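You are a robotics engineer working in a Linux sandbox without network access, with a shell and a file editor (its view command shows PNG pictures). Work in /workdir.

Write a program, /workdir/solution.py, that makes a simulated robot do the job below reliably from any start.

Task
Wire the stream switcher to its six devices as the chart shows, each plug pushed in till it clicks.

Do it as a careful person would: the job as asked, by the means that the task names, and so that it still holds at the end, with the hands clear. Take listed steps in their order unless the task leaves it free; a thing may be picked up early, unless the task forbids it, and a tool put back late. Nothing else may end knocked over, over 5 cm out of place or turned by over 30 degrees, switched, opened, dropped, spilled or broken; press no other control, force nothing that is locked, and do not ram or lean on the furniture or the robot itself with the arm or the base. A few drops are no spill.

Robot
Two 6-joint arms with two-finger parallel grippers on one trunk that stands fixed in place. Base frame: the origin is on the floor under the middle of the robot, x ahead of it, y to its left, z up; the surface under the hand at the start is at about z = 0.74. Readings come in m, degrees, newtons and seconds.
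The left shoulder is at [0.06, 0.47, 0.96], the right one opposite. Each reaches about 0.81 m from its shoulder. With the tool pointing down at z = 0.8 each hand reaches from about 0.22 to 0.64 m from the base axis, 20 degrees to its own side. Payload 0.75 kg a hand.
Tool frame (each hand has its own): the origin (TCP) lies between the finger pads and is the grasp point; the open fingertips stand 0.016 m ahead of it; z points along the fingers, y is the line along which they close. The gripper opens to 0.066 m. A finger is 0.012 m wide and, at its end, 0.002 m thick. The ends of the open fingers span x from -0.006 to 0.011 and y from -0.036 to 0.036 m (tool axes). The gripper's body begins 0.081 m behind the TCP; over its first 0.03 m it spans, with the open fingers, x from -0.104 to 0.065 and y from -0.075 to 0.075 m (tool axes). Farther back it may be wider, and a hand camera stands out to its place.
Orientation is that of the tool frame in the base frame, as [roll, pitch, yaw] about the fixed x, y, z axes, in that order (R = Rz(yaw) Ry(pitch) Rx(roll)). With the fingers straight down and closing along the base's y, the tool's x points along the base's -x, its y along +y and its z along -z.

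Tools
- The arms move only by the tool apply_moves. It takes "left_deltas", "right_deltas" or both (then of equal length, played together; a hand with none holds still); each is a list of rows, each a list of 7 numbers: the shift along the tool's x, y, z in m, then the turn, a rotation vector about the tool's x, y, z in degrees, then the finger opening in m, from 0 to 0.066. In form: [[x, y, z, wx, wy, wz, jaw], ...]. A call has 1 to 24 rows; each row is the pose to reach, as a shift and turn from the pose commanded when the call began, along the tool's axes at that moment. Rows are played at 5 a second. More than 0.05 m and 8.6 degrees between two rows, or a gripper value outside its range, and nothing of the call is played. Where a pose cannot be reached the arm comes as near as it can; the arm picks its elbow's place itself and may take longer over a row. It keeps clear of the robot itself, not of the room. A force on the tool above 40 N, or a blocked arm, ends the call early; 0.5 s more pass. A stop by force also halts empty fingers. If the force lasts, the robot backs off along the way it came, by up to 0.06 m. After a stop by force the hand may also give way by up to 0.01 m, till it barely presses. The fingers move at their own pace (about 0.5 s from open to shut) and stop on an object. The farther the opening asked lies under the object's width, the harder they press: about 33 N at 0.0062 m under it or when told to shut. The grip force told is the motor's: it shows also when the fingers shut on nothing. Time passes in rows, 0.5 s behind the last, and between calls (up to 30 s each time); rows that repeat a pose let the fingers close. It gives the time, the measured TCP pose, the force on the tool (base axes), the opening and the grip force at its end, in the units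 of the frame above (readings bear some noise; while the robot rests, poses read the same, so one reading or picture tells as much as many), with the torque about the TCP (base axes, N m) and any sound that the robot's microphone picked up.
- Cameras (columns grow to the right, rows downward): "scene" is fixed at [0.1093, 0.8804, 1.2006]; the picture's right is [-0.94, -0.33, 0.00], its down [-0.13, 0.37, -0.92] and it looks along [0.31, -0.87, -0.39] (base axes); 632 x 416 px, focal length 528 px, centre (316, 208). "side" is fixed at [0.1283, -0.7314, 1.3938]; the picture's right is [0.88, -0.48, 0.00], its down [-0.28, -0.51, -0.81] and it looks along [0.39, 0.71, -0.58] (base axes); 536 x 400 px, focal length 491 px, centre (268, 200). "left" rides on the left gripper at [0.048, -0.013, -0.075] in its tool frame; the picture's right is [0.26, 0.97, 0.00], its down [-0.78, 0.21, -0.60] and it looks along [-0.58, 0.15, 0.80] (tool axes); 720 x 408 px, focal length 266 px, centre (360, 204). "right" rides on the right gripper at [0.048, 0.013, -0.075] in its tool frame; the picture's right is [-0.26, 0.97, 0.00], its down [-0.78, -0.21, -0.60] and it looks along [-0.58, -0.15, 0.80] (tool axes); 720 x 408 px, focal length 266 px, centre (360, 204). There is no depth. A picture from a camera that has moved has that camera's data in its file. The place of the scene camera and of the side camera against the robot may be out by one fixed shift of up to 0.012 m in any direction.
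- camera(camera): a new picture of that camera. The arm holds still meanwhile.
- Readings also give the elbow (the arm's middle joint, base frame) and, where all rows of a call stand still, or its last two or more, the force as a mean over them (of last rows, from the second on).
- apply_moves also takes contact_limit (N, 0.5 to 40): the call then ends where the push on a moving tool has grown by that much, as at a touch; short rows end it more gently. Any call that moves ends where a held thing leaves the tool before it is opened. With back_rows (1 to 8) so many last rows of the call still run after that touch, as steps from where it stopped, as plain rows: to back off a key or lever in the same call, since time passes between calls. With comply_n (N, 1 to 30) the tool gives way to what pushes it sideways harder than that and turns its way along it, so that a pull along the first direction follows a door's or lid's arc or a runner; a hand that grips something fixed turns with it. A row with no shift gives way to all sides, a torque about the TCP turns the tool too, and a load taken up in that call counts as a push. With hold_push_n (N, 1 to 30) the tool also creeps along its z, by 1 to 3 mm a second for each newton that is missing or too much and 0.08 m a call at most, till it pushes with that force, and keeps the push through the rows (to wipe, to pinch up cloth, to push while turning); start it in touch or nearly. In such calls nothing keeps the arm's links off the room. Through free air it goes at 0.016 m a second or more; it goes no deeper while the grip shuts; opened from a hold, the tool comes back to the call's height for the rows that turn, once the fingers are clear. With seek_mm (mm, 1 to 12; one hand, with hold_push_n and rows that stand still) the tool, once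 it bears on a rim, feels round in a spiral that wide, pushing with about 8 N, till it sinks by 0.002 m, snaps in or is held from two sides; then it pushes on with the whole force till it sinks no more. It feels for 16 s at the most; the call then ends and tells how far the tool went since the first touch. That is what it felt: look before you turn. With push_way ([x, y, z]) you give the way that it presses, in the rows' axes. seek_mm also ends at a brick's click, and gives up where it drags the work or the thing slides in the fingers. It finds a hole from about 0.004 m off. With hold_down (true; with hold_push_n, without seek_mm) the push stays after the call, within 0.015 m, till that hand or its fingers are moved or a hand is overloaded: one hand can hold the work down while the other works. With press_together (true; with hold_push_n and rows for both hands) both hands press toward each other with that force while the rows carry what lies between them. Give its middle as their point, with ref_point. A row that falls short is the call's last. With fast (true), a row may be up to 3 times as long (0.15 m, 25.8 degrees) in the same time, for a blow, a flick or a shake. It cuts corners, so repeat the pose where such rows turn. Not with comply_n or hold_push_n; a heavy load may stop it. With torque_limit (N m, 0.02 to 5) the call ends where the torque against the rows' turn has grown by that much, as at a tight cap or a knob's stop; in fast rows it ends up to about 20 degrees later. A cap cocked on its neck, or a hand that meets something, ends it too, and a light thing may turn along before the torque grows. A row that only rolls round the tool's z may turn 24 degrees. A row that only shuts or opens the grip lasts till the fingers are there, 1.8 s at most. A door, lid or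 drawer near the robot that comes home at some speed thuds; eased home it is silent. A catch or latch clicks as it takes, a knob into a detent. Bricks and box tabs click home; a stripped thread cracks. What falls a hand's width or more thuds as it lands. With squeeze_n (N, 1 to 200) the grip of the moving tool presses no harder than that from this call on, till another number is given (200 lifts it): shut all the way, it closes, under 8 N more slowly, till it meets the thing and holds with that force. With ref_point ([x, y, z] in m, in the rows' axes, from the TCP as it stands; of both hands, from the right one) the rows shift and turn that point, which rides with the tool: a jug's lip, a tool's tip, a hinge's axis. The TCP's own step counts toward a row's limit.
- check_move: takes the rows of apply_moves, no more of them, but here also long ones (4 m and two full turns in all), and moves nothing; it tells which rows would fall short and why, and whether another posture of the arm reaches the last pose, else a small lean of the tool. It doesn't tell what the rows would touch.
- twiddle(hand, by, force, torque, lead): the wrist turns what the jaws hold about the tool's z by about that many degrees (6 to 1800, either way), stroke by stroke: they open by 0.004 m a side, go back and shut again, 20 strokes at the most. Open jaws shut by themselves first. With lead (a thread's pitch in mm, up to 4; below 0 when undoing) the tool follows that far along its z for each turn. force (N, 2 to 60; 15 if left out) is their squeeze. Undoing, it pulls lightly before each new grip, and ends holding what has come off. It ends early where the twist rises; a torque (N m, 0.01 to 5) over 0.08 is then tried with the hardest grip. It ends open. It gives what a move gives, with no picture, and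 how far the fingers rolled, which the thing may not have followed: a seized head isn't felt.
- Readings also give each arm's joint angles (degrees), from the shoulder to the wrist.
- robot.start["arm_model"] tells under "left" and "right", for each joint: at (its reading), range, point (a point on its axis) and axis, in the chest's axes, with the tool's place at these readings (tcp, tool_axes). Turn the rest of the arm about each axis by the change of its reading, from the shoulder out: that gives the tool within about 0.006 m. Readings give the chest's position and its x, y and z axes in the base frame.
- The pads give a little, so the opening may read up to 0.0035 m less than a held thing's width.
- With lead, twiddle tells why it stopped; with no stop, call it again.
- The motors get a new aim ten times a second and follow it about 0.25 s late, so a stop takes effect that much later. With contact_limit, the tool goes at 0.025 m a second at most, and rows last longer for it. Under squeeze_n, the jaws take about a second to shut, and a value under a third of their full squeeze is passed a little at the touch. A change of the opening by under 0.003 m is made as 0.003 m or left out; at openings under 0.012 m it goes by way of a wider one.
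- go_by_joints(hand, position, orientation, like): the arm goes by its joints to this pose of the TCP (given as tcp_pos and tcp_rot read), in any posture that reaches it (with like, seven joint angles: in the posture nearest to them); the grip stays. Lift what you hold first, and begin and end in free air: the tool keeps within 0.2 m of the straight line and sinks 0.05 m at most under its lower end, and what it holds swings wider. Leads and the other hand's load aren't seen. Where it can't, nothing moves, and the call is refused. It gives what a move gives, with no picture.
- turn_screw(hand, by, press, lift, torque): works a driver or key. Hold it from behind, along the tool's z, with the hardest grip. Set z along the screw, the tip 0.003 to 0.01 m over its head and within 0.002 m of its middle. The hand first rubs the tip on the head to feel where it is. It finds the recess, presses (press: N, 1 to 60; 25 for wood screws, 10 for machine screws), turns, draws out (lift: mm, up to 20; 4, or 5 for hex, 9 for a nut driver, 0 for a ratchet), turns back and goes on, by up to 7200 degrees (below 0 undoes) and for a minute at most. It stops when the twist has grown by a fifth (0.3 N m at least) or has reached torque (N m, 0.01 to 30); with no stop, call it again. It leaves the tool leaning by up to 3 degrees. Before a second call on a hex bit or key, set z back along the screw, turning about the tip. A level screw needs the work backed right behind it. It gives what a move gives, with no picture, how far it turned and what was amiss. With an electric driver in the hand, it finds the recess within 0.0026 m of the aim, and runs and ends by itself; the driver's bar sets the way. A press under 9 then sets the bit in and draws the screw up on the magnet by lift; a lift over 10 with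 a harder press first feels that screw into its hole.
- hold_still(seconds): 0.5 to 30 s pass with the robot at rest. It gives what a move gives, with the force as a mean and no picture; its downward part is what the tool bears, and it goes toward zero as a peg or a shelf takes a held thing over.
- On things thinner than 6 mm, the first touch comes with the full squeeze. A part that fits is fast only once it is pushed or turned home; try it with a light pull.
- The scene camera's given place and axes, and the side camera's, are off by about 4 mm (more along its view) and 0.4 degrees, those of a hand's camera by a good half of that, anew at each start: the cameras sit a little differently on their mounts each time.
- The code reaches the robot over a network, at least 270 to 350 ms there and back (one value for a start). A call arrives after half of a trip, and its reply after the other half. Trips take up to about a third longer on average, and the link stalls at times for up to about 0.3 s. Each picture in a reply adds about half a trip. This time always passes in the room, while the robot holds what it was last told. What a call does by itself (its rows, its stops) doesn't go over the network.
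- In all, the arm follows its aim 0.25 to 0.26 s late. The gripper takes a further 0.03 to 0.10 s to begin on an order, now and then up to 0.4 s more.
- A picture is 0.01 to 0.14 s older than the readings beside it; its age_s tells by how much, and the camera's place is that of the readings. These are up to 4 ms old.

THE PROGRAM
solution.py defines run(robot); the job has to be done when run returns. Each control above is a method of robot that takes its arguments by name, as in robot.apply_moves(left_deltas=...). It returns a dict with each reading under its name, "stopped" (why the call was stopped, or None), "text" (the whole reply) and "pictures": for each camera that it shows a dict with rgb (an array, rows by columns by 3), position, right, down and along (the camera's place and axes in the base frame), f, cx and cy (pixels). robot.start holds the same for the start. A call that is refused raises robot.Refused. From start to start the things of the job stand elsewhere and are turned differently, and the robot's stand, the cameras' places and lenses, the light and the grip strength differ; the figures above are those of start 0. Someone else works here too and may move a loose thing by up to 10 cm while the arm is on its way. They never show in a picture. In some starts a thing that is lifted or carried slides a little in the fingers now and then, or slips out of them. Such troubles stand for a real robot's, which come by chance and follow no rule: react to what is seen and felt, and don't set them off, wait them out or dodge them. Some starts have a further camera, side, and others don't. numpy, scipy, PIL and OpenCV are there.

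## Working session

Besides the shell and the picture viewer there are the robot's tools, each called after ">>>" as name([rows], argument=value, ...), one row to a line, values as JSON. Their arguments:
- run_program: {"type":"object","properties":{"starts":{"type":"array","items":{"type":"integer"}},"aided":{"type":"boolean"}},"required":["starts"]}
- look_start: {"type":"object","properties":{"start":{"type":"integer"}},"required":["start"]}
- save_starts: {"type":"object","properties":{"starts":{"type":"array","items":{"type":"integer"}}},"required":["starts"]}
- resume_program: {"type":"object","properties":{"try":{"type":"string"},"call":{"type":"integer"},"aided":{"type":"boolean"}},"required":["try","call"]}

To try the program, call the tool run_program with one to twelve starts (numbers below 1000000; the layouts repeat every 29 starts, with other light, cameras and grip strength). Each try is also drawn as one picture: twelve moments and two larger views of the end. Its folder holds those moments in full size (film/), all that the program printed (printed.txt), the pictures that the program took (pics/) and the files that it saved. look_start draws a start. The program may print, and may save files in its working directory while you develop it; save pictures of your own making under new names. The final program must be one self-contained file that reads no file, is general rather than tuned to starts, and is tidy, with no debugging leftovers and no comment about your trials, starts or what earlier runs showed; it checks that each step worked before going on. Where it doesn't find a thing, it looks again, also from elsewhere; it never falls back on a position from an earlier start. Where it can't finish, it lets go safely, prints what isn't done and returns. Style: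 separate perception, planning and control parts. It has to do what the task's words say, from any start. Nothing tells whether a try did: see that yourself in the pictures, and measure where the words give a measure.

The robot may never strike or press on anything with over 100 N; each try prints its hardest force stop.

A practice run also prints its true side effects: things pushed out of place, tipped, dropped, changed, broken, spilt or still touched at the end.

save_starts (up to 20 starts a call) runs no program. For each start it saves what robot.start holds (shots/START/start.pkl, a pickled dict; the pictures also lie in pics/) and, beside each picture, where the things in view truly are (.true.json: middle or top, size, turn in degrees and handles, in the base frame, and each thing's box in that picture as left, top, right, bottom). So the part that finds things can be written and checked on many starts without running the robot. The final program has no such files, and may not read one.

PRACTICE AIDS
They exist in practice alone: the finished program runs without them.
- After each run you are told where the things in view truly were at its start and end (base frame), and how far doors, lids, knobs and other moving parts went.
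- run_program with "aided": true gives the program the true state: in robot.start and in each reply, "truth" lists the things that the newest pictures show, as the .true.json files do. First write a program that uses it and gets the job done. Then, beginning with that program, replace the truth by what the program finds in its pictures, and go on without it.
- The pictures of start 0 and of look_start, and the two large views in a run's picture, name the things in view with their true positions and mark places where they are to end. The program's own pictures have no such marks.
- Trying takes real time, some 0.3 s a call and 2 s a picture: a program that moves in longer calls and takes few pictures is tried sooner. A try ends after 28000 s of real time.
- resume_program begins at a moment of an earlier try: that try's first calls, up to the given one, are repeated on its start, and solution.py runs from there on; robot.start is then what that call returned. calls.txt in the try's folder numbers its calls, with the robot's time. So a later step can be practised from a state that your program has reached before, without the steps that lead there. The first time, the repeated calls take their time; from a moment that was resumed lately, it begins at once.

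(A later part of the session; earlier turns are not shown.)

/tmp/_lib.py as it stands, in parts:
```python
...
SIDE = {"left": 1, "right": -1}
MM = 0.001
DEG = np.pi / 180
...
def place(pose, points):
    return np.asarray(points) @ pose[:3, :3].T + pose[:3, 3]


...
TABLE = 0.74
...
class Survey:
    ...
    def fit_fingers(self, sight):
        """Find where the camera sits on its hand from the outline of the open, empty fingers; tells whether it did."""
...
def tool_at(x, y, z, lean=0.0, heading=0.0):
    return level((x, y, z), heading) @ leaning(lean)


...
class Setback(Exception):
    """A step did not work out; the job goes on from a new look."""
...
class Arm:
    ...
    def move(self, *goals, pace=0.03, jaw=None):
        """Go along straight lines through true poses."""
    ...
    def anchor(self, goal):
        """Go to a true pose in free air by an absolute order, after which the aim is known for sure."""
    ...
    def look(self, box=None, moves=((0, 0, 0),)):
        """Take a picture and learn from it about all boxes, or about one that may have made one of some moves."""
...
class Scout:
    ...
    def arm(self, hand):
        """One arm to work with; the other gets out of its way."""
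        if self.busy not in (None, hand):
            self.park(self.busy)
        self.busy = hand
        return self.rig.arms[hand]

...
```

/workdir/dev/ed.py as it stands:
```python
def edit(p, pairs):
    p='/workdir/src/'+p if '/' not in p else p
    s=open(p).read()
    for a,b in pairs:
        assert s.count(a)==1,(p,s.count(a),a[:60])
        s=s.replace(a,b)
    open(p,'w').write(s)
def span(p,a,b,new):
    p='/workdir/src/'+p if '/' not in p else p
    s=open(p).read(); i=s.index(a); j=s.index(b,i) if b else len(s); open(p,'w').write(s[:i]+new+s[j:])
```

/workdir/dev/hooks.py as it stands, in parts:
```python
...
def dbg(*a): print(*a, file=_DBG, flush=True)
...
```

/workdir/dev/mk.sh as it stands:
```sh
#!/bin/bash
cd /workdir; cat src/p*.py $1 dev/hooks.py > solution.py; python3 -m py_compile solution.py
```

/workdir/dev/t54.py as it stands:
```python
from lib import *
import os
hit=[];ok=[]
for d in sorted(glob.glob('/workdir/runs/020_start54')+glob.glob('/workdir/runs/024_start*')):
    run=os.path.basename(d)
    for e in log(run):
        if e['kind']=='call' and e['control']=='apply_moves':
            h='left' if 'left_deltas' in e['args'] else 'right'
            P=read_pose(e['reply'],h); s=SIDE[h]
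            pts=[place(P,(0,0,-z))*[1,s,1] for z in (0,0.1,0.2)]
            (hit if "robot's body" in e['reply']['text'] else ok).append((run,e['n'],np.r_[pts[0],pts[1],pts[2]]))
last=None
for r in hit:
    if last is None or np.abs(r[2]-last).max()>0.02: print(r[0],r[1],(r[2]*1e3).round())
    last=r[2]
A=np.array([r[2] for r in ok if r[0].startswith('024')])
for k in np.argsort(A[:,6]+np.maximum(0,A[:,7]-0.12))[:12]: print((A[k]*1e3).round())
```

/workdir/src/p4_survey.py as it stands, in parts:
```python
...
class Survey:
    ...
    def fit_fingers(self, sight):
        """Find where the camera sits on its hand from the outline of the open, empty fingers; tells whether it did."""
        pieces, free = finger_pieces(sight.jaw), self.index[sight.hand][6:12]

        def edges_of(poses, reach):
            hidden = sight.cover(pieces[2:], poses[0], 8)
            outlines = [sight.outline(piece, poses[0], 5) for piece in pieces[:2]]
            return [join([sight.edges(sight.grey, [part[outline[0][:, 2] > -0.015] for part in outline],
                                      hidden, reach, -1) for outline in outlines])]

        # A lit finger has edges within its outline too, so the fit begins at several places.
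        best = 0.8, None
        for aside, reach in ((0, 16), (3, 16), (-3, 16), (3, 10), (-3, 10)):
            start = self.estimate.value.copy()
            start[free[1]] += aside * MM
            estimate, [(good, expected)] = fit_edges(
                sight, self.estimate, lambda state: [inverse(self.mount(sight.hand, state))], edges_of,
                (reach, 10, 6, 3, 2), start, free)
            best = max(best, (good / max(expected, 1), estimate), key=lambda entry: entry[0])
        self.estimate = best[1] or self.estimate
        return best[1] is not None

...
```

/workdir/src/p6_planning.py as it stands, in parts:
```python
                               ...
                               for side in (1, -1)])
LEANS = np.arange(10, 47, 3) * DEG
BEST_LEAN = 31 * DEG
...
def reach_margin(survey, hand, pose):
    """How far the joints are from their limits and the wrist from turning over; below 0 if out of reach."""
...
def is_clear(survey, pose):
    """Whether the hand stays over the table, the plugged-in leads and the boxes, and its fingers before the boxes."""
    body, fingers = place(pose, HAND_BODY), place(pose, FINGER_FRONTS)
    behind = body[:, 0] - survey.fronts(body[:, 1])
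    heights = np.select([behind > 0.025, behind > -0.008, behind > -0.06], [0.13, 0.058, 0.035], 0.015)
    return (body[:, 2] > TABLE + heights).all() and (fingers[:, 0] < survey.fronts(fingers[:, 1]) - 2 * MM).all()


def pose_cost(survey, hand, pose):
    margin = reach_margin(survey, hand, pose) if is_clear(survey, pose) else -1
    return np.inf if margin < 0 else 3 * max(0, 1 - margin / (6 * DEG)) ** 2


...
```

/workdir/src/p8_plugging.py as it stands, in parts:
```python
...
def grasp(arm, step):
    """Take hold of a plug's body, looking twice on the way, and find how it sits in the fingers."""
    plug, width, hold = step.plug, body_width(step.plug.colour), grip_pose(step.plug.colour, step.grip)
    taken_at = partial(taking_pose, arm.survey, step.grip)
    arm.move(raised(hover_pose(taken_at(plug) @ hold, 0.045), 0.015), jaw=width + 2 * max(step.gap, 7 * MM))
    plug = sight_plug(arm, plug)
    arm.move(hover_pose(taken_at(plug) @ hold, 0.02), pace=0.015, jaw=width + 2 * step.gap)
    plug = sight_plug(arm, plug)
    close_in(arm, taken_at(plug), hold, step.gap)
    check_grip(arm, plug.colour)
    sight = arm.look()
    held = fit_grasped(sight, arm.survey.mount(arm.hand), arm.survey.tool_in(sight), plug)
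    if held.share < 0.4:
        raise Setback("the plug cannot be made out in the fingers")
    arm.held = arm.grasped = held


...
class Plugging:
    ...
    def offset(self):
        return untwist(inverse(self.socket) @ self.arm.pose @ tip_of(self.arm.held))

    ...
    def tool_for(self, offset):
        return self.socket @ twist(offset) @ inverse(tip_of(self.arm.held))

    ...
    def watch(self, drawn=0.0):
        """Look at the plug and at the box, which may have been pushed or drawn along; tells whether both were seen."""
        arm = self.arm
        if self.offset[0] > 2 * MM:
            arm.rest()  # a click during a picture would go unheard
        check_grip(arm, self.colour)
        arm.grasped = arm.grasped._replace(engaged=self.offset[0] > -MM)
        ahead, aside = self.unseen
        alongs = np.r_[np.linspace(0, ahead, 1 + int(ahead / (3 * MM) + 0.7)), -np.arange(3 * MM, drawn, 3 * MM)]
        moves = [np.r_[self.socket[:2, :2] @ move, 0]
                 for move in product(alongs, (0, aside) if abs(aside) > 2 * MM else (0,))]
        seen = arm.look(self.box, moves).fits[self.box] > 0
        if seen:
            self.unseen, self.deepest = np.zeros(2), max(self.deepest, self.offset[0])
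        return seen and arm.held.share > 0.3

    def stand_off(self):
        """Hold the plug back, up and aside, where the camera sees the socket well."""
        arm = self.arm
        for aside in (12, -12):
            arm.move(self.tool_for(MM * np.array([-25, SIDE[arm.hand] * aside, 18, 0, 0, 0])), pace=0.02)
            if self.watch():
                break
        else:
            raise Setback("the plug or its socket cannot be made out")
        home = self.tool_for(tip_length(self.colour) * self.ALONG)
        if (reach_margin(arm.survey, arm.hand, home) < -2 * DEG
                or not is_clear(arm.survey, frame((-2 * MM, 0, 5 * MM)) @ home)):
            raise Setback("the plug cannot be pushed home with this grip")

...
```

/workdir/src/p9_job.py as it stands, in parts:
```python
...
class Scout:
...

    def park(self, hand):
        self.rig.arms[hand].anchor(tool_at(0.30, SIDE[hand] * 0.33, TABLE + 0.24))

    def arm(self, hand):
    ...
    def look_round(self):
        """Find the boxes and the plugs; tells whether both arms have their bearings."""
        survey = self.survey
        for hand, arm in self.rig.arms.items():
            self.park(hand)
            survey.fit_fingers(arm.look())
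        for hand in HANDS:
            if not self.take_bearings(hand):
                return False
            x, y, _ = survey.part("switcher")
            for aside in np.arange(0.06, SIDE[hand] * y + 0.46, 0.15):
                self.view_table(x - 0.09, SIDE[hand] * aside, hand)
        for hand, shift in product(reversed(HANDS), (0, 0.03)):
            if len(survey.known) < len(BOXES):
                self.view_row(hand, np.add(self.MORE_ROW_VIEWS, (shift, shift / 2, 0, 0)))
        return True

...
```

```bash
cd /workdir/dev && sed -i "s/for e in log(run):/for e in pickle.load(open(d+'\/log.pkl','rb')):/" t54.py && python3 t54.py; df -h /workdir | tail -1
```

```text
020_start54 2554 [286. 106. 768. 219. 104. 842. 151. 102. 915.]
020_start54 2574 [265. 107. 813. 206. 133. 889. 146. 159. 965.]
020_start54 2675 [264. 195. 788. 221. 201. 879. 178. 206. 969.]
020_start54 2719 [252. 204. 812. 194. 215. 893. 136. 226. 973.]
020_start54 2795 [213. 241. 798. 183. 239. 894. 153. 238. 989.]
020_start54 2829 [ 190.  244.  844.  152.  244.  936.  113.  243. 1028.]
020_start54 3046 [232.  67. 817. 170.  47. 893. 108.  27. 969.]
020_start54 3056 [246.  70. 800. 199.  52. 887. 151.  35. 973.]
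020_start54 3067 [233.  66. 816. 171.  45. 892. 109.  25. 968.]
020_start54 3102 [ 166.  458.  917.  165.  456. 1017.  164.  455. 1117.]
020_start54 3134 [ 151.  343.  870.  150.  343.  970.  148.  342. 1070.]
024_start139 735 [276. -16. 765. 234. -17. 856. 191. -18. 946.]
[275. -18. 765. 233. -18. 856. 190. -19. 946.]
[346. -74. 819. 295. -67. 904. 243. -60. 989.]
[332.  -1. 816. 288.  28. 901. 245.  57. 986.]
[349. 112. 818. 296. 118. 902. 243. 125. 987.]
[349.   8. 785. 299.   6. 872. 249.   4. 958.]
[358. -55. 788. 304. -52. 872. 250. -48. 956.]
[ 350.    8.  888.  300.    4.  975.  250.    0. 1061.]
[ 377. -101.  780.  314.  -83.  855.  251.  -64.  930.]
[ 358.  -57.  889.  305.  -55.  973.  251.  -52. 1057.]
[ 378. -102.  888.  315.  -85.  964.  251.  -68. 1039.]
[342.  -8. 780. 298.  21. 865. 254.  51. 950.]
[343.  -8. 777. 299.  21. 862. 255.  50. 947.]
/dev/vda        252G   14G   68G  17% /
```

```bash
cd /workdir && python3 - <<'E'
import re,glob,os
rows=[]
for f in sorted(glob.glob('runs/01[7-9]_*/dbg.txt')+glob.glob('runs/02*/dbg.txt')):
    for l in open(f):
        m=re.match(r"  look (\d+) (\{.*\}) (\[.*?\]) held .* s(\d\.\d\d) b",l)
        if m and ' eng' not in l: rows.append((float(m[4]),f.split('/')[1],int(m[1]),m[2]))
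print(len(rows))
import collections
by=collections.defaultdict(list)
for r in rows:
    if r[0]<0.56: by[r[1]].append((r[2],r[0]))
for k,v in by.items(): print(k,v[:14])
E
```

```text
2065
017_start12 [(239, 0.26), (241, 0.28)]
017_start14 [(623, 0.26), (625, 0.17)]
018_start29 [(275, 0.49)]
018_start33 [(1524, 0.03), (1526, 0.03)]
019_start25 [(323, 0.52)]
020_start43 [(423, 0.24), (425, 0.16)]
020_start51 [(144, 0.5)]
020_start54 [(1413, 0.51), (1415, 0.36), (1957, 0.47), (1980, 0.06), (1982, 0.0), (2244, 0.37), (2268, 0.31), (2291, 0.5), (2791, 0.44)]
022_start112 [(1266, 0.55)]
022_start55 [(606, 0.43), (608, 0.23), (611, 0.18), (621, 0.1), (623, 0.11)]
024_start101 [(370, 0.44), (372, 0.04), (377, 0.04), (383, 0.04), (386, 0.04), (388, 0.08), (391, 0.08), (393, 0.08), (397, 0.04)]
```

```bash
cd /workdir && python3 - <<'E'
import sys; sys.path.insert(0,'dev')
from ed import edit
edit('p4_survey.py',[("for aside, reach in ((0, 16), (3, 16), (-3, 16), (3, 10), (-3, 10)):","for aside, reach in product((0, 3, -3, 5, -5), (16, 10)):")])
edit('p6_planning.py',[
("LEANS = np.arange","WRIST = np.array([0, 0, -0.2])\nLEANS = np.arange"),
("""    margin = reach_margin(survey, hand, pose) if is_clear(survey, pose) else -1
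    return np.inf if margin < 0 else 3 * max(0, 1 - margin / (6 * DEG)) ** 2
""","""    \"\"\"It is dear to bring a joint near its limit, or the wrist near the robot's trunk.\"\"\"
    margin = reach_margin(survey, hand, pose) if is_clear(survey, pose) else -1
    if margin < 0:
        return np.inf
    return 3 * max(0, 1 - margin / (6 * DEG)) ** 2 + 100 * max(0, 0.21 - place(pose, WRIST)[0])
"""),
])
edit('p8_plugging.py',[
("if held.share < 0.4:","if held.share < 0.55:"),
("""        seen = arm.look(self.box, moves).fits[self.box] > 0
        if seen:
            self.unseen, self.deepest = np.zeros(2), max(self.deepest, self.offset[0])
""","""        seen = arm.look(self.box, moves).fits[self.box] > 0
        if seen:
            self.unseen, self.deepest = np.zeros(2), max(self.deepest, self.offset[0])
        if arm.held.share < 0.45 and self.offset[0] < -2 * MM and not arm.grasped.engaged:
            raise Setback("the plug has left its place in the fingers")
"""),
("""        for aside in (12, -12):
            arm.move(self.tool_for(MM * np.array([-25, SIDE[arm.hand] * aside, 18, 0, 0, 0])), pace=0.02)
""","""        for rise, aside in product((18, 32), (12, -12)):
            arm.move(self.tool_for(MM * np.array([-25, SIDE[arm.hand] * aside, rise, 0, 0, 0])), pace=0.02)
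"""),
('raise Setback("the plug or its socket cannot be made out")','raise Setback("the socket cannot be made out")'),
])
E
cat dev/t51.py | head -30; sed -n 1,98p src/p4_survey.py
```

```text
from lib import *
D=pickle.load(open('/tmp/fingers.pkl','rb')); _fe=fit_edges; T=[]
def fit_edges(*a,**k):
    r=_fe(*a,**k); T.append(r[1][0][0]/r[1][0][1]); return r
import lib; lib.fit_edges=fit_edges; rows=[]
for run,h,e,y,more,mount in D:
    S=new_survey(start(0)); s=Sight(h,loadpic(e['file']),e['joints'],e['jaw']); S.begin(s); T.clear(); ok=S.fit_fingers(s)
    d=untwist(S.mount(h)@inverse(e['mount']))
    rows.append((max(T),run,h,ok,np.round(T,2),y*1e3,(S.part(h)[6:12]*[1e3,1e3,1e3,57.3,57.3,57.3]).round(1)))
for r in sorted(rows,key=lambda r:r[0])[:5]+[r for r in rows if abs(r[5])>1.5 or r[0]>r[4][0]+0.02]: print('%.2f %s %s %s %s y%.1f %s'%r)
print(np.percentile([r[0] for r in rows],[10,25,50,75]), np.std([r[6] for r in rows],0), np.abs([r[6] for r in rows]).max(0))


# ---------------------------------------------------------------- perception: arms and boxes

class Survey:
    """Running estimate of how each arm's readings err and of where the boxes stand.

    For each arm: an offset for every joint, the camera's misplacement on the hand, and a small
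    rest that holds only near the present pose. For each box: x, y and heading.
    """

    ARM_SPREAD = np.r_[[1.2 * DEG] * 3, [3 * DEG] * 3, [2.5 * MM] * 3, [0.3 * DEG] * 3,
                       [0.6 * MM] * 3, [0.2 * DEG] * 3]
    UNKNOWN = np.array([0.1, 0.1, 6 * DEG])

    def __init__(self, chains, mounts):
        self.chains, self.mounts = chains, mounts
        self.index = {hand: np.arange(18) + 18 * k for k, hand in enumerate(HANDS)}
        self.index.update({box: np.arange(3) + 36 + 3 * k for k, box in enumerate(BOXES)})
        spread = np.r_[self.ARM_SPREAD, self.ARM_SPREAD, np.tile(self.UNKNOWN, len(BOXES)), 2 * MM]
        self.estimate = Estimate(np.zeros(len(spread)), np.diag(spread ** 2))
        self.known, self.locked, self.filled = [], set(), set()
        self.last_joints = {}

    def part(self, name, state=None):
        return (self.estimate.value if state is None else state)[self.index[name]]

    def correction(self, hand, joints, state=None):
        """The frames before and behind a read tool pose that make it the true one."""
        state = self.estimate.value if state is None else state
        errors, chain = self.part(hand, state), self.chains[hand]
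        before = chain.forward(joints + errors[:6]) @ inverse(chain.forward(joints))
        before[2, 3] += state[-1]
        return before, twist(errors[12:])

    def tool(self, hand, joints, read_pose, state=None):
        before, behind = self.correction(hand, joints, state)
        return before @ read_pose @ behind

    def joints_for(self, hand, goal, near):
        """The joint readings at which the tool truly is at a goal, and by how much they miss it."""
        errors = self.part(hand)
        goal = frame((0, 0, -self.estimate.value[-1])) @ goal @ inverse(twist(errors[12:]))
        joints, miss = self.chains[hand].solve(goal, near + errors[:6])
        return joints - errors[:6], miss

    def mount(self, hand, state=None):
        return twist(self.part(hand, state)[6:12]) @ self.mounts[hand]

    def tool_in(self, sight, state=None):
        return self.tool(sight.hand, sight.joints, sight.read_pose @ inverse(self.mounts[sight.hand]), state)

    def camera(self, sight, state=None):
        return self.tool_in(sight, state) @ self.mount(sight.hand, state)

    def box(self, box, state=None):
        x, y, heading = self.part(box, state)
        return level((x, y, SOCKET_HEIGHT), heading)

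    def socket(self, box, colour):
        return self.box(box) @ frame((0, socket_offsets(box)[colour] * MM, 0))

    def fronts(self, ys):
        """How far ahead the row of boxes begins, at some sideways places."""
        fronts = np.full(np.shape(ys), self.part("switcher")[0] + 0.03)
        for box in self.known:
            x, y, heading = self.part(box)
            beside = abs(ys - y) < PLATE_WIDTH[box] * MM / 2 + 0.012
            fronts = np.where(beside, np.minimum(fronts, x - (ys - y) * heading), fronts)
        return fronts

    def loosened(self, box, spread, pose=None):
        """The estimate with more doubt about a box, which may also be given a new pose."""
        value, doubt = self.estimate.value.copy(), self.estimate.spread.copy()
        doubt[self.index[box], self.index[box]] += np.square(spread)
        if pose is not None:
            value[self.index[box]] = pose
        return Estimate(value, doubt)

    def filled_mask(self, sight):
        """Mask of the plugs that are in their sockets."""
        pieces = [place(self.socket(box, colour), piece) for box, colour in self.filled
                  for piece in plug_pieces(colour)[:2]]
        return sight.cover(pieces, inverse(self.camera(sight)), 4)

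    def begin(self, sight):
        """Mask the fingers in a new picture and let the arm's local error fade with its travel."""
        travel = abs(sight.joints - self.last_joints.get(sight.hand, sight.joints)).max()
        self.last_joints[sight.hand] = sight.joints
        keep, local = np.exp(-0.15 - travel / (25 * DEG)), self.index[sight.hand][12:]
        value, spread = self.estimate
        value[local] *= keep
        spread[local] *= keep
        spread[:, local] *= keep
        spread[local, local] += (1 - keep ** 2) * self.ARM_SPREAD[12:] ** 2
        sight.hidden = sight.cover(finger_pieces(sight.jaw), inverse(self.mount(sight.hand)), 3)

    def fit_fingers(self, sight):
```

```bash
cd /workdir && python3 - <<'E'
import sys; sys.path.insert(0,'dev')
from ed import edit
edit('p8_plugging.py',[(" and self.offset[0] < -2 * MM and not arm.grasped.engaged:"," and self.offset[0] < -2 * MM:")])
edit('p9_job.py',[("""    def park(self, hand):
        self.rig.arms[hand].anchor(tool_at(0.30, SIDE[hand] * 0.33, TABLE + 0.24))
""","""    def park(self, hand, aside=0.33):
        self.rig.arms[hand].anchor(tool_at(0.30, SIDE[hand] * aside, TABLE + 0.24))
"""),
("""            self.park(hand)
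            survey.fit_fingers(arm.look())
""","""            for aside in (0.33, 0.39, 0.45):
                self.park(hand, aside)
                if survey.fit_fingers(arm.look()):
                    break
""")])
E
cd dev && time python3 t51.py | tail -12; cd .. && dev/mk.sh && awk 'length>120' src/p*.py | wc -l
```

```text
0.93 018_start32 right True [0.93 0.93 0.93 0.93 0.89 0.89 0.93 0.49 0.89 0.89] y-0.0 [ 1.2 -0.3 -2.7 -0.   0.2  0.2]
0.94 018_start53 right True [0.94 0.94 0.94 0.94 0.89 0.9  0.94 0.94 0.89 0.66] y-0.1 [ 0.1  1.3  0.4 -0.   0.1  0.2]
0.95 022_start81 right True [0.95 0.95 0.95 0.73 0.95 0.95 0.73 0.59 0.91 0.91] y-0.1 [-0.1 -1.5  2.   0.1  0.1  0.1]
0.95 023_start81 right True [0.95 0.95 0.95 0.74 0.95 0.95 0.74 0.5  0.91 0.91] ynan [-0.1 -1.5  2.   0.1  0.1  0.1]
0.95 017_start11 left True [0.95 0.95 0.95 0.95 0.95 0.31 0.95 0.95 0.51 0.35] y-0.0 [ 0.9  2.5  4.4 -0.1  0.1 -0.2]
0.97 017_start18 right True [0.97 0.97 0.97 0.87 0.88 0.88 0.88 0.59 0.88 0.88] y-3.3 [ 3.9  0.1 -2.8  0.  -0.1  0.2]
1.00 017_start6 right True [0.89 0.89 1.   1.   0.89 0.89 1.   1.   0.89 0.78] y-3.2 [ 0.3  3.3 -0.  -0.1  0.1  0.2]
0.98 024_start63 right True [0.89 0.89 0.98 0.98 0.89 0.89 0.98 0.98 0.89 0.69] y-2.9 [ 1.2  3.3 -1.9  0.   0.   0. ]
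1.00 024_start68 right True [0.89 0.89 1.   0.89 0.89 0.89 1.   0.89 0.89 0.44] y-3.2 [ 4.5  1.4 -5.7  0.   0.1  0. ]
[0.9814 0.9908 1.     1.    ] [1.8506 1.5339 2.3802 0.1216 0.1204 0.1595] [5.2 4.4 5.9 0.3 0.3 0.4]
0
real	0m53.540s
user	0m51.748s
sys	0m0.771s
```

>>> run_program(starts=[290,320,350,381,412,442,473,504,535,567,598,628])

```text
start 290: the program ran to its end; ended at 1342 s after 944 calls; force stops 0; side effects: none; picture: runs/025_start290/film.png
truly, at the start (base frame, m): yellow lead middle [0.346, 0.283, 0.744]; yellow plug middle [0.47, 0.308, 0.746], turned -94.0 degrees; yellow plug middle [0.465, 0.238, 0.746], turned -94.0 degrees; red lead middle [0.343, -0.02, 0.743]; red plug middle [0.464, 0.012, 0.746], turned -92.0 degrees; red plug middle [0.462, -0.058, 0.746], turned -92.0 degrees; purple lead middle [0.334, 0.357, 0.744]; purple plug middle [0.452, 0.421, 0.747], turned -76.0 degrees; purple plug middle [0.469, 0.353, 0.747], turned -77.0 degrees; white lead middle [0.319, 0.136, 0.743]; white plug middle [0.437, 0.177, 0.746], turned -87.0 degrees; white plug middle [0.441, 0.107, 0.746], turned -87.0 degrees; blue lead middle [0.36, -0.312, 0.743]; blue plug middle [0.485, -0.29, 0.746], turned -96.0 degrees; blue plug middle [0.477, -0.36, 0.746], turned -96.0 degrees; green lead middle [0.388, -0.141, 0.743]
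truly, at the end (base frame, m): yellow lead middle [0.445, 0.294, 0.75]; yellow plug middle [0.549, 0.437, 0.763], turned -90.0 degrees; yellow plug middle [0.534, 0.147, 0.764], turned -91.0 degrees; red lead middle [0.427, 0.216, 0.752]; red plug middle [0.541, 0.329, 0.764], turned -88.0 degrees; red plug middle [0.532, 0.104, 0.764], turned -91.0 degrees; purple lead middle [0.424, 0.153, 0.751]; purple plug middle [0.558, 0.235, 0.764], turned -90.0 degrees; purple plug middle [0.543, 0.062, 0.764], turned -90.0 degrees; white lead middle [0.425, -0.078, 0.75]; white plug middle [0.532, 0.019, 0.764], turned -88.0 degrees; white plug middle [0.547, -0.165, 0.764], turned -91.0 degrees; blue lead middle [0.435, -0.154, 0.752]; blue plug middle [0.535, -0.022, 0.764], turned -89.0 degrees; blue plug middle [0.55, -0.275, 0.764], turned -90.0 degrees; green lead middle [0.446, -0.22, 0.752]

start 320: the program ran to its end; ended at 1512 s after 1045 calls; force stops 0; side effects: none; picture: runs/025_start320/film.png
truly, at the start (base frame, m): yellow lead middle [0.319, 0.2, 0.744]; yellow plug middle [0.438, 0.203, 0.746], turned -106.0 degrees; yellow plug middle [0.433, 0.133, 0.746], turned -107.0 degrees; red lead middle [0.359, -0.12, 0.743]; red plug middle [0.477, -0.08, 0.746], turned -88.0 degrees; red plug middle [0.48, -0.15, 0.746], turned -88.0 degrees; purple lead middle [0.311, 0.301, 0.745]; purple plug middle [0.443, 0.341, 0.747], turned -88.0 degrees; purple plug middle [0.437, 0.271, 0.747], turned -85.0 degrees; white lead middle [0.348, 0.064, 0.743]; white plug middle [0.472, 0.076, 0.746], turned -101.0 degrees; white plug middle [0.459, 0.007, 0.746], turned -101.0 degrees; blue lead middle [0.375, -0.453, 0.743];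 blue plug middle [0.48, -0.383, 0.746], turned -72.0 degrees; blue plug middle [0.502, -0.45, 0.746], turned -72.0 degrees; green lead middle [0.362, -0.299, 0.743]
truly, at the end (base frame, m): yellow lead middle [0.45, 0.186, 0.752]; yellow plug middle [0.549, 0.339, 0.764], turned -88.0 degrees; yellow plug middle [0.534, 0.03, 0.764], turned -91.0 degrees; red lead middle [0.429, 0.102, 0.751]; red plug middle [0.541, 0.228, 0.764], turned -84.0 degrees; red plug middle [0.532, -0.011, 0.764], turned -92.0 degrees; purple lead middle [0.425, 0.044, 0.75]; purple plug middle [0.556, 0.134, 0.764], turned -92.0 degrees; purple plug middle [0.542, -0.054, 0.764], turned -90.0 degrees; white lead middle [0.439, -0.164, 0.754]; white plug middle [0.532, -0.096, 0.763], turned -90.0 degrees; white plug middle [0.546, -0.265, 0.764], turned -91.0 degrees; blue lead middle [0.431, -0.26, 0.75]; blue plug middle [0.533, -0.138, 0.764], turned -89.0 degrees; blue plug middle [0.55, -0.375, 0.764], turned -91.0 degrees; green lead middle [0.441, -0.328, 0.751]

start 350: the program ran to its end; ended at 1234 s after 840 calls; force stops 0; side effects: none; picture: runs/025_start350/film.png
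truly, at the start (base frame, m): yellow lead middle [0.347, 0.16, 0.743]; yellow plug middle [0.456, 0.218, 0.746], turned -80.0 degrees; yellow plug middle [0.476, 0.151, 0.746], turned -79.0 degrees; red lead middle [0.321, -0.1, 0.745]; red plug middle [0.441, -0.06, 0.747], turned -89.0 degrees; red plug middle [0.441, -0.134, 0.746], turned -90.0 degrees; purple lead middle [0.338, 0.238, 0.745]; purple plug middle [0.426, 0.342, 0.747], turned -56.0 degrees; purple plug middle [0.463, 0.281, 0.747], turned -53.0 degrees; white lead middle [0.34, -0.026, 0.743]; white plug middle [0.423, 0.065, 0.746], turned -60.0 degrees; white plug middle [0.462, 0.006, 0.746], turned -60.0 degrees; blue lead middle [0.267, -0.333, 0.742]; blue plug middle [0.389, -0.366, 0.746], turned -121.0 degrees; blue plug middle [0.353, -0.426, 0.746], turned -122.0 degrees; green lead middle [0.365, -0.257, 0.743]
truly, at the end (base frame, m): yellow lead middle [0.445, 0.194, 0.751]; yellow plug middle [0.549, 0.339, 0.764], turned -90.0 degrees; yellow plug middle [0.534, 0.046, 0.764], turned -91.0 degrees; red lead middle [0.429, 0.11, 0.752]; red plug middle [0.542, 0.229, 0.764], turned -89.0 degrees; red plug middle [0.532, 0.004, 0.764], turned -91.0 degrees; purple lead middle [0.424, 0.049, 0.75]; purple plug middle [0.558, 0.13, 0.764], turned -90.0 degrees; purple plug middle [0.543, -0.039, 0.764], turned -90.0 degrees; white lead middle [0.425, -0.174, 0.75]; white plug middle [0.532, -0.081, 0.764], turned -89.0 degrees; white plug middle [0.547, -0.264, 0.764], turned -93.0 degrees; blue lead middle [0.435, -0.255, 0.752]; blue plug middle [0.535, -0.123, 0.764], turned -89.0 degrees; blue plug middle [0.55, -0.375, 0.764], turned -91.0 degrees; green lead middle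 [0.446, -0.318, 0.751]

start 381: the program ran to its end; ended at 1065 s after 743 calls; force stops 0; side effects: none; picture: runs/025_start381/film.png
truly, at the start (base frame, m): yellow lead middle [0.326, 0.286, 0.743]; yellow plug middle [0.45, 0.311, 0.746], turned -94.0 degrees; yellow plug middle [0.445, 0.241, 0.746], turned -94.0 degrees; red lead middle [0.332, -0.037, 0.743]; red plug middle [0.454, -0.028, 0.746], turned -100.0 degrees; red plug middle [0.444, -0.094, 0.746], turned -106.0 degrees; purple lead middle [0.37, 0.485, 0.743]; purple plug middle [0.5, 0.453, 0.747], turned -119.0 degrees; purple plug middle [0.467, 0.392, 0.747], turned -119.0 degrees; white lead middle [0.331, 0.082, 0.743]; white plug middle [0.458, 0.115, 0.746], turned -87.0 degrees; white plug middle [0.443, 0.043, 0.746], turned -91.0 degrees; blue lead middle [0.314, -0.329, 0.743]; blue plug middle [0.438, -0.305, 0.746], turned -95.0 degrees; blue plug middle [0.432, -0.374, 0.746], turned -95.0 degrees; green lead middle [0.385, -0.183, 0.743]
truly, at the end (base frame, m): yellow lead middle [0.441, 0.295, 0.751]; yellow plug middle [0.549, 0.434, 0.764], turned -89.0 degrees; yellow plug middle [0.534, 0.153, 0.764], turned -91.0 degrees; red lead middle [0.426, 0.219, 0.752]; red plug middle [0.542, 0.329, 0.764], turned -89.0 degrees; red plug middle [0.532, 0.111, 0.764], turned -91.0 degrees; purple lead middle [0.424, 0.155, 0.75]; purple plug middle [0.557, 0.233, 0.764], turned -91.0 degrees; purple plug middle [0.543, 0.069, 0.764], turned -90.0 degrees; white lead middle [0.426, -0.065, 0.749]; white plug middle [0.532, 0.026, 0.764], turned -89.0 degrees; white plug middle [0.547, -0.164, 0.764], turned -93.0 degrees; blue lead middle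 [0.443, -0.164, 0.753]; blue plug middle [0.535, -0.016, 0.764], turned -90.0 degrees; blue plug middle [0.549, -0.275, 0.764], turned -91.0 degrees; green lead middle [0.447, -0.209, 0.752]

start 412: the program ran to its end; ended at 1151 s after 799 calls; force stops 0; side effects: none; picture: runs/025_start412/film.png
truly, at the start (base frame, m): yellow lead middle [0.287, 0.242, 0.743]; yellow plug middle [0.409, 0.274, 0.746], turned -90.0 degrees; yellow plug middle [0.406, 0.218, 0.746], turned -84.0 degrees; red lead middle [0.344, -0.002, 0.743]; red plug middle [0.466, 0.022, 0.746], turned -95.0 degrees; red plug middle [0.46, -0.048, 0.746], turned -95.0 degrees; purple lead middle [0.277, 0.361, 0.743]; purple plug middle [0.417, 0.401, 0.747], turned -81.0 degrees; purple plug middle [0.396, 0.328, 0.747], turned -87.0 degrees; white lead middle [0.316, 0.123, 0.743]; white plug middle [0.437, 0.135, 0.746], turned -98.0 degrees; white plug middle [0.429, 0.068, 0.746], turned -103.0 degrees; blue lead middle [0.36, -0.353, 0.743]; blue plug middle [0.467, -0.284, 0.746], turned -73.0 degrees; blue plug middle [0.487, -0.351, 0.746], turned -73.0 degrees; green lead middle [0.362, -0.139, 0.743]
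truly, at the end (base frame, m): yellow lead middle [0.442, 0.294, 0.75]; yellow plug middle [0.549, 0.435, 0.764], turned -89.0 degrees; yellow plug middle [0.534, 0.152, 0.764], turned -91.0 degrees; red lead middle [0.426, 0.219, 0.752]; red plug middle [0.542, 0.33, 0.763], turned -90.0 degrees; red plug middle [0.532, 0.111, 0.763], turned -92.0 degrees; purple lead middle [0.424, 0.159, 0.751]; purple plug middle [0.556, 0.24, 0.764], turned -92.0 degrees; purple plug middle [0.543, 0.068, 0.764], turned -90.0 degrees; white lead middle [0.426, -0.069, 0.75]; white plug middle [0.532, 0.025, 0.764], turned -89.0 degrees; white plug middle [0.547, -0.164, 0.764], turned -92.0 degrees; blue lead middle [0.436, -0.151, 0.752]; blue plug middle [0.535, -0.016, 0.764], turned -89.0 degrees; blue plug middle [0.55, -0.275, 0.764], turned -91.0 degrees; green lead middle [0.447, -0.213, 0.752]

start 442: the program ran to its end; ended at 1342 s after 922 calls; force stops 2, the hardest at 40 N; side effects: none; picture: runs/025_start442/film.png
truly, at the start (base frame, m): yellow lead middle [0.327, 0.189, 0.743]; yellow plug middle [0.451, 0.211, 0.746], turned -96.0 degrees; yellow plug middle [0.445, 0.142, 0.746], turned -96.0 degrees; red lead middle [0.374, -0.187, 0.743]; red plug middle [0.452, -0.09, 0.746], turned -55.0 degrees; red plug middle [0.492, -0.147, 0.746], turned -55.0 degrees; purple lead middle [0.283, 0.264, 0.745]; purple plug middle [0.398, 0.334, 0.747], turned -73.0 degrees; purple plug middle [0.418, 0.266, 0.747], turned -75.0 degrees; white lead middle [0.357, -0.043, 0.743]; white plug middle [0.455, 0.035, 0.746], turned -68.0 degrees; white plug middle [0.481, -0.03, 0.746], turned -68.0 degrees; blue lead middle [0.355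, -0.37, 0.743]; blue plug middle [0.481, -0.388, 0.746], turned -114.0 degrees; blue plug middle [0.453, -0.452, 0.746], turned -114.0 degrees; green lead middle [0.326, -0.264, 0.745]
truly, at the end (base frame, m): yellow lead middle [0.444, 0.191, 0.751]; yellow plug middle [0.549, 0.334, 0.764], turned -90.0 degrees; yellow plug middle [0.534, 0.046, 0.764], turned -91.0 degrees; red lead middle [0.429, 0.111, 0.753]; red plug middle [0.542, 0.23, 0.764], turned -90.0 degrees; red plug middle [0.532, 0.004, 0.764], turned -92.0 degrees; purple lead middle [0.424, 0.05, 0.75]; purple plug middle [0.556, 0.131, 0.764], turned -92.0 degrees; purple plug middle [0.543, -0.039, 0.764], turned -90.0 degrees; white lead middle [0.425, -0.175, 0.749]; white plug middle [0.532, -0.081, 0.764], turned -90.0 degrees; white plug middle [0.547, -0.264, 0.763], turned -92.0 degrees; blue lead middle [0.433, -0.251, 0.752]; blue plug middle [0.535, -0.123, 0.764], turned -89.0 degrees; blue plug middle [0.549, -0.372, 0.764], turned -92.0 degrees; green lead middle [0.469, -0.327, 0.763]

start 473: the program ran to its end; ended at 1138 s after 771 calls; force stops 0; side effects: none; picture: runs/025_start473/film.png
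truly, at the start (base frame, m): yellow lead middle [0.382, 0.248, 0.743]; yellow plug middle [0.501, 0.29, 0.746], turned -86.0 degrees; yellow plug middle [0.505, 0.22, 0.746], turned -87.0 degrees; red lead middle [0.338, -0.068, 0.744]; red plug middle [0.454, -0.023, 0.746], turned -82.0 degrees; red plug middle [0.458, -0.084, 0.746], turned -81.0 degrees; purple lead middle [0.335, 0.411, 0.743]; purple plug middle [0.463, 0.451, 0.747], turned -88.0 degrees; purple plug middle [0.466, 0.381, 0.747], turned -88.0 degrees; white lead middle [0.36, 0.022, 0.743]; white plug middle [0.454, 0.104, 0.746], turned -65.0 degrees; white plug middle [0.483, 0.041, 0.746], turned -65.0 degrees; blue lead middle [0.259, -0.253, 0.742]; blue plug middle [0.384, -0.27, 0.746], turned -114.0 degrees; blue plug middle [0.356, -0.334, 0.746], turned -114.0 degrees; green lead middle [0.348, -0.143, 0.745]
truly, at the end (base frame, m): yellow lead middle [0.448, 0.299, 0.75]; yellow plug middle [0.549, 0.449, 0.764], turned -89.0 degrees; yellow plug middle [0.534, 0.146, 0.764], turned -91.0 degrees; red lead middle [0.427, 0.22, 0.752]; red plug middle [0.542, 0.329, 0.763], turned -88.0 degrees; red plug middle [0.532, 0.104, 0.764], turned -91.0 degrees; purple lead middle [0.424, 0.151, 0.751]; purple plug middle [0.558, 0.23, 0.764], turned -90.0 degrees; purple plug middle [0.543, 0.062, 0.764], turned -90.0 degrees; white lead middle [0.425, -0.075, 0.75]; white plug middle [0.532, 0.019, 0.764], turned -88.0 degrees; white plug middle [0.547, -0.165, 0.764], turned -91.0 degrees; blue lead middle [0.435, -0.154, 0.752]; blue plug middle [0.535, -0.023, 0.764], turned -89.0 degrees; blue plug middle [0.549, -0.275, 0.764], turned -91.0 degrees; green lead middle [0.444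, -0.215, 0.75]

start 504: the program ran to its end; ended at 1355 s after 942 calls; force stops 0; side effects: none; picture: runs/025_start504/film.png
truly, at the start (base frame, m): yellow lead middle [0.322, 0.321, 0.743]; yellow plug middle [0.438, 0.357, 0.746], turned -88.0 degrees; yellow plug middle [0.448, 0.291, 0.746], turned -92.0 degrees; red lead middle [0.35, 0.061, 0.743]; red plug middle [0.475, 0.062, 0.746], turned -106.0 degrees; red plug middle [0.456, -0.005, 0.746], turned -106.0 degrees; purple lead middle [0.282, 0.459, 0.743]; purple plug middle [0.435, 0.485, 0.747], turned -86.0 degrees; purple plug middle [0.386, 0.405, 0.747], turned -94.0 degrees; white lead middle [0.35, 0.214, 0.743]; white plug middle [0.475, 0.226, 0.746], turned -100.0 degrees; white plug middle [0.46, 0.158, 0.746], turned -101.0 degrees; blue lead middle [0.276, -0.191, 0.744]; blue plug middle [0.403, -0.203, 0.746], turned -112.0 degrees; blue plug middle [0.377, -0.268, 0.746], turned -112.0 degrees; green lead middle [0.317, -0.112, 0.744]
truly, at the end (base frame, m): yellow lead middle [0.444, 0.353, 0.751]; yellow plug middle [0.549, 0.496, 0.764], turned -90.0 degrees; yellow plug middle [0.534, 0.207, 0.764], turned -92.0 degrees; red lead middle [0.426, 0.27, 0.752]; red plug middle [0.542, 0.38, 0.764], turned -90.0 degrees; red plug middle [0.532, 0.165, 0.764], turned -91.0 degrees; purple lead middle [0.424, 0.202, 0.75]; purple plug middle [0.558, 0.28, 0.764], turned -90.0 degrees; purple plug middle [0.543, 0.123, 0.764], turned -90.0 degrees; white lead middle [0.427, -0.017, 0.751]; white plug middle [0.532, 0.081, 0.764], turned -90.0 degrees; white plug middle [0.547, -0.115, 0.764], turned -91.0 degrees; blue lead middle [0.436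, -0.097, 0.752]; blue plug middle [0.535, 0.038, 0.764], turned -89.0 degrees; blue plug middle [0.549, -0.224, 0.764], turned -91.0 degrees; green lead middle [0.446, -0.16, 0.752]

start 535: the program ran to its end; ended at 1125 s after 776 calls; force stops 0; side effects: none; picture: runs/025_start535/film.png
truly, at the start (base frame, m): yellow lead middle [0.39, 0.124, 0.743]; yellow plug middle [0.499, 0.186, 0.746], turned -76.0 degrees; yellow plug middle [0.516, 0.118, 0.746], turned -75.0 degrees; red lead middle [0.346, -0.107, 0.743]; red plug middle [0.467, -0.072, 0.746], turned -90.0 degrees; red plug middle [0.464, -0.143, 0.746], turned -89.0 degrees; purple lead middle [0.307, 0.341, 0.743]; purple plug middle [0.441, 0.331, 0.747], turned -109.0 degrees; purple plug middle [0.418, 0.265, 0.747], turned -109.0 degrees; white lead middle [0.326, 0.074, 0.744]; white plug middle [0.449, 0.074, 0.746], turned -108.0 degrees; white plug middle [0.432, 0.005, 0.746], turned -107.0 degrees; blue lead middle [0.294, -0.35, 0.743]; blue plug middle [0.419, -0.372, 0.746], turned -116.0 degrees; blue plug middle [0.388, -0.435, 0.746], turned -116.0 degrees; green lead middle [0.358, -0.204, 0.744]
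truly, at the end (base frame, m): yellow lead middle [0.447, 0.197, 0.751]; yellow plug middle [0.547, 0.352, 0.764], turned -83.0 degrees; yellow plug middle [0.534, 0.045, 0.764], turned -91.0 degrees; red lead middle [0.429, 0.11, 0.752]; red plug middle [0.542, 0.229, 0.764], turned -90.0 degrees; red plug middle [0.532, 0.004, 0.764], turned -93.0 degrees; purple lead middle [0.424, 0.051, 0.751]; purple plug middle [0.558, 0.13, 0.764], turned -90.0 degrees; purple plug middle [0.543, -0.039, 0.764], turned -90.0 degrees; white lead middle [0.424, -0.175, 0.75]; white plug middle [0.532, -0.081, 0.764], turned -90.0 degrees; white plug middle [0.547, -0.264, 0.763], turned -93.0 degrees; blue lead middle [0.435, -0.255, 0.752]; blue plug middle [0.535, -0.123, 0.764], turned -89.0 degrees; blue plug middle [0.55, -0.375, 0.764], turned -91.0 degrees; green lead middle [0.443, -0.316, 0.751]

start 567: the program ran to its end; ended at 1147 s after 738 calls; force stops 0; side effects: none; picture: runs/025_start567/film.png
truly, at the start (base frame, m): yellow lead middle [0.367, 0.203, 0.743]; yellow plug middle [0.449, 0.299, 0.746], turned -57.0 degrees; yellow plug middle [0.488, 0.241, 0.746], turned -56.0 degrees; red lead middle [0.337, -0.003, 0.743]; red plug middle [0.461, 0.002, 0.746], turned -104.0 degrees; red plug middle [0.444, -0.066, 0.746], turned -104.0 degrees; purple lead middle [0.273, 0.367, 0.743]; purple plug middle [0.391, 0.431, 0.747], turned -76.0 degrees; purple plug middle [0.407, 0.363, 0.747], turned -76.0 degrees; white lead middle [0.339, 0.145, 0.744]; white plug middle [0.46, 0.18, 0.747], turned -89.0 degrees; white plug middle [0.458, 0.108, 0.746], turned -89.0 degrees; blue lead middle [0.39, -0.345, 0.743];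 blue plug middle [0.473, -0.249, 0.746], turned -57.0 degrees; blue plug middle [0.511, -0.307, 0.746], turned -57.0 degrees; green lead middle [0.38, -0.152, 0.743]
truly, at the end (base frame, m): yellow lead middle [0.44, 0.297, 0.751]; yellow plug middle [0.549, 0.434, 0.764], turned -88.0 degrees; yellow plug middle [0.534, 0.159, 0.764], turned -91.0 degrees; red lead middle [0.426, 0.219, 0.752]; red plug middle [0.542, 0.329, 0.764], turned -88.0 degrees; red plug middle [0.532, 0.116, 0.764], turned -90.0 degrees; purple lead middle [0.424, 0.155, 0.749]; purple plug middle [0.558, 0.23, 0.764], turned -90.0 degrees; purple plug middle [0.543, 0.075, 0.764], turned -90.0 degrees; white lead middle [0.427, -0.065, 0.75]; white plug middle [0.532, 0.032, 0.764], turned -89.0 degrees; white plug middle [0.547, -0.165, 0.764], turned -90.0 degrees; blue lead middle [0.437, -0.147, 0.752]; blue plug middle [0.535, -0.01, 0.764], turned -89.0 degrees; blue plug middle [0.549, -0.275, 0.764], turned -91.0 degrees; green lead middle [0.447, -0.209, 0.752]

start 598: the program ran to its end; ended at 1125 s after 758 calls; force stops 0; side effects: none; picture: runs/025_start598/film.png
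truly, at the start (base frame, m): yellow lead middle [0.33, 0.188, 0.745]; yellow plug middle [0.412, 0.275, 0.746], turned -63.0 degrees; yellow plug middle [0.456, 0.224, 0.747], turned -63.0 degrees; red lead middle [0.357, -0.039, 0.743]; red plug middle [0.474, 0.004, 0.746], turned -86.0 degrees; red plug middle [0.479, -0.066, 0.746], turned -86.0 degrees; purple lead middle [0.315, 0.389, 0.743]; purple plug middle [0.449, 0.394, 0.747], turned -103.0 degrees; purple plug middle [0.433, 0.325, 0.747], turned -103.0 degrees; white lead middle [0.34, 0.168, 0.743]; white plug middle [0.467, 0.145, 0.746], turned -119.0 degrees; white plug middle [0.426, 0.083, 0.746], turned -113.0 degrees; blue lead middle [0.373, -0.279, 0.743]; blue plug middle [0.498, -0.257, 0.746], turned -96.0 degrees; blue plug middle [0.491, -0.327, 0.746], turned -96.0 degrees; green lead middle [0.366, -0.174, 0.743]
truly, at the end (base frame, m): yellow lead middle [0.443, 0.291, 0.75]; yellow plug middle [0.549, 0.434, 0.764], turned -88.0 degrees; yellow plug middle [0.534, 0.147, 0.764], turned -91.0 degrees; red lead middle [0.427, 0.217, 0.752]; red plug middle [0.542, 0.329, 0.763], turned -89.0 degrees; red plug middle [0.532, 0.105, 0.764], turned -90.0 degrees; purple lead middle [0.424, 0.151, 0.751]; purple plug middle [0.558, 0.23, 0.764], turned -90.0 degrees; purple plug middle [0.542, 0.063, 0.764], turned -90.0 degrees; white lead middle [0.425, -0.076, 0.751]; white plug middle [0.532, 0.021, 0.764], turned -89.0 degrees; white plug middle [0.547, -0.165, 0.764], turned -90.0 degrees; blue lead middle [0.435, -0.153, 0.752]; blue plug middle [0.535, -0.022, 0.764], turned -89.0 degrees; blue plug middle [0.549, -0.275, 0.764], turned -91.0 degrees; green lead middle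 [0.444, -0.214, 0.751]

start 628: the program ran to its end; ended at 1292 s after 842 calls; force stops 0; side effects: none; picture: runs/025_start628/film.png
truly, at the start (base frame, m): yellow lead middle [0.326, 0.274, 0.743]; yellow plug middle [0.452, 0.266, 0.746], turned -110.0 degrees; yellow plug middle [0.428, 0.2, 0.746], turned -110.0 degrees; red lead middle [0.34, -0.095, 0.743]; red plug middle [0.425, -0.005, 0.746], turned -58.0 degrees; red plug middle [0.461, -0.065, 0.746], turned -61.0 degrees; purple lead middle [0.371, 0.43, 0.743]; purple plug middle [0.503, 0.403, 0.747], turned -116.0 degrees; purple plug middle [0.472, 0.341, 0.747], turned -116.0 degrees; white lead middle [0.349, 0.022, 0.743]; white plug middle [0.429, 0.117, 0.746], turned -56.0 degrees; white plug middle [0.469, 0.059, 0.746], turned -57.0 degrees; blue lead middle [0.254, -0.246, 0.742]; blue plug middle [0.381, -0.244, 0.747], turned -104.0 degrees; blue plug middle [0.361, -0.313, 0.746], turned -106.0 degrees; green lead middle [0.37, -0.22, 0.743]
truly, at the end (base frame, m): yellow lead middle [0.446, 0.293, 0.749]; yellow plug middle [0.549, 0.442, 0.764], turned -87.0 degrees; yellow plug middle [0.534, 0.146, 0.764], turned -93.0 degrees; red lead middle [0.468, 0.176, 0.759]; red plug middle [0.542, 0.329, 0.764], turned 93.0 degrees; red plug middle [0.532, 0.104, 0.764], turned 87.0 degrees; purple lead middle [0.425, 0.155, 0.751]; purple plug middle [0.558, 0.227, 0.764], turned -90.0 degrees; purple plug middle [0.543, 0.061, 0.764], turned -90.0 degrees; white lead middle [0.451, -0.021, 0.756]; white plug middle [0.532, 0.019, 0.764], turned -90.0 degrees; white plug middle [0.546, -0.161, 0.765], turned -100.0 degrees; blue lead middle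 [0.435, -0.153, 0.751]; blue plug middle [0.535, -0.023, 0.764], turned -90.0 degrees; blue plug middle [0.549, -0.274, 0.764], turned -91.0 degrees; green lead middle [0.46, -0.239, 0.754]
```

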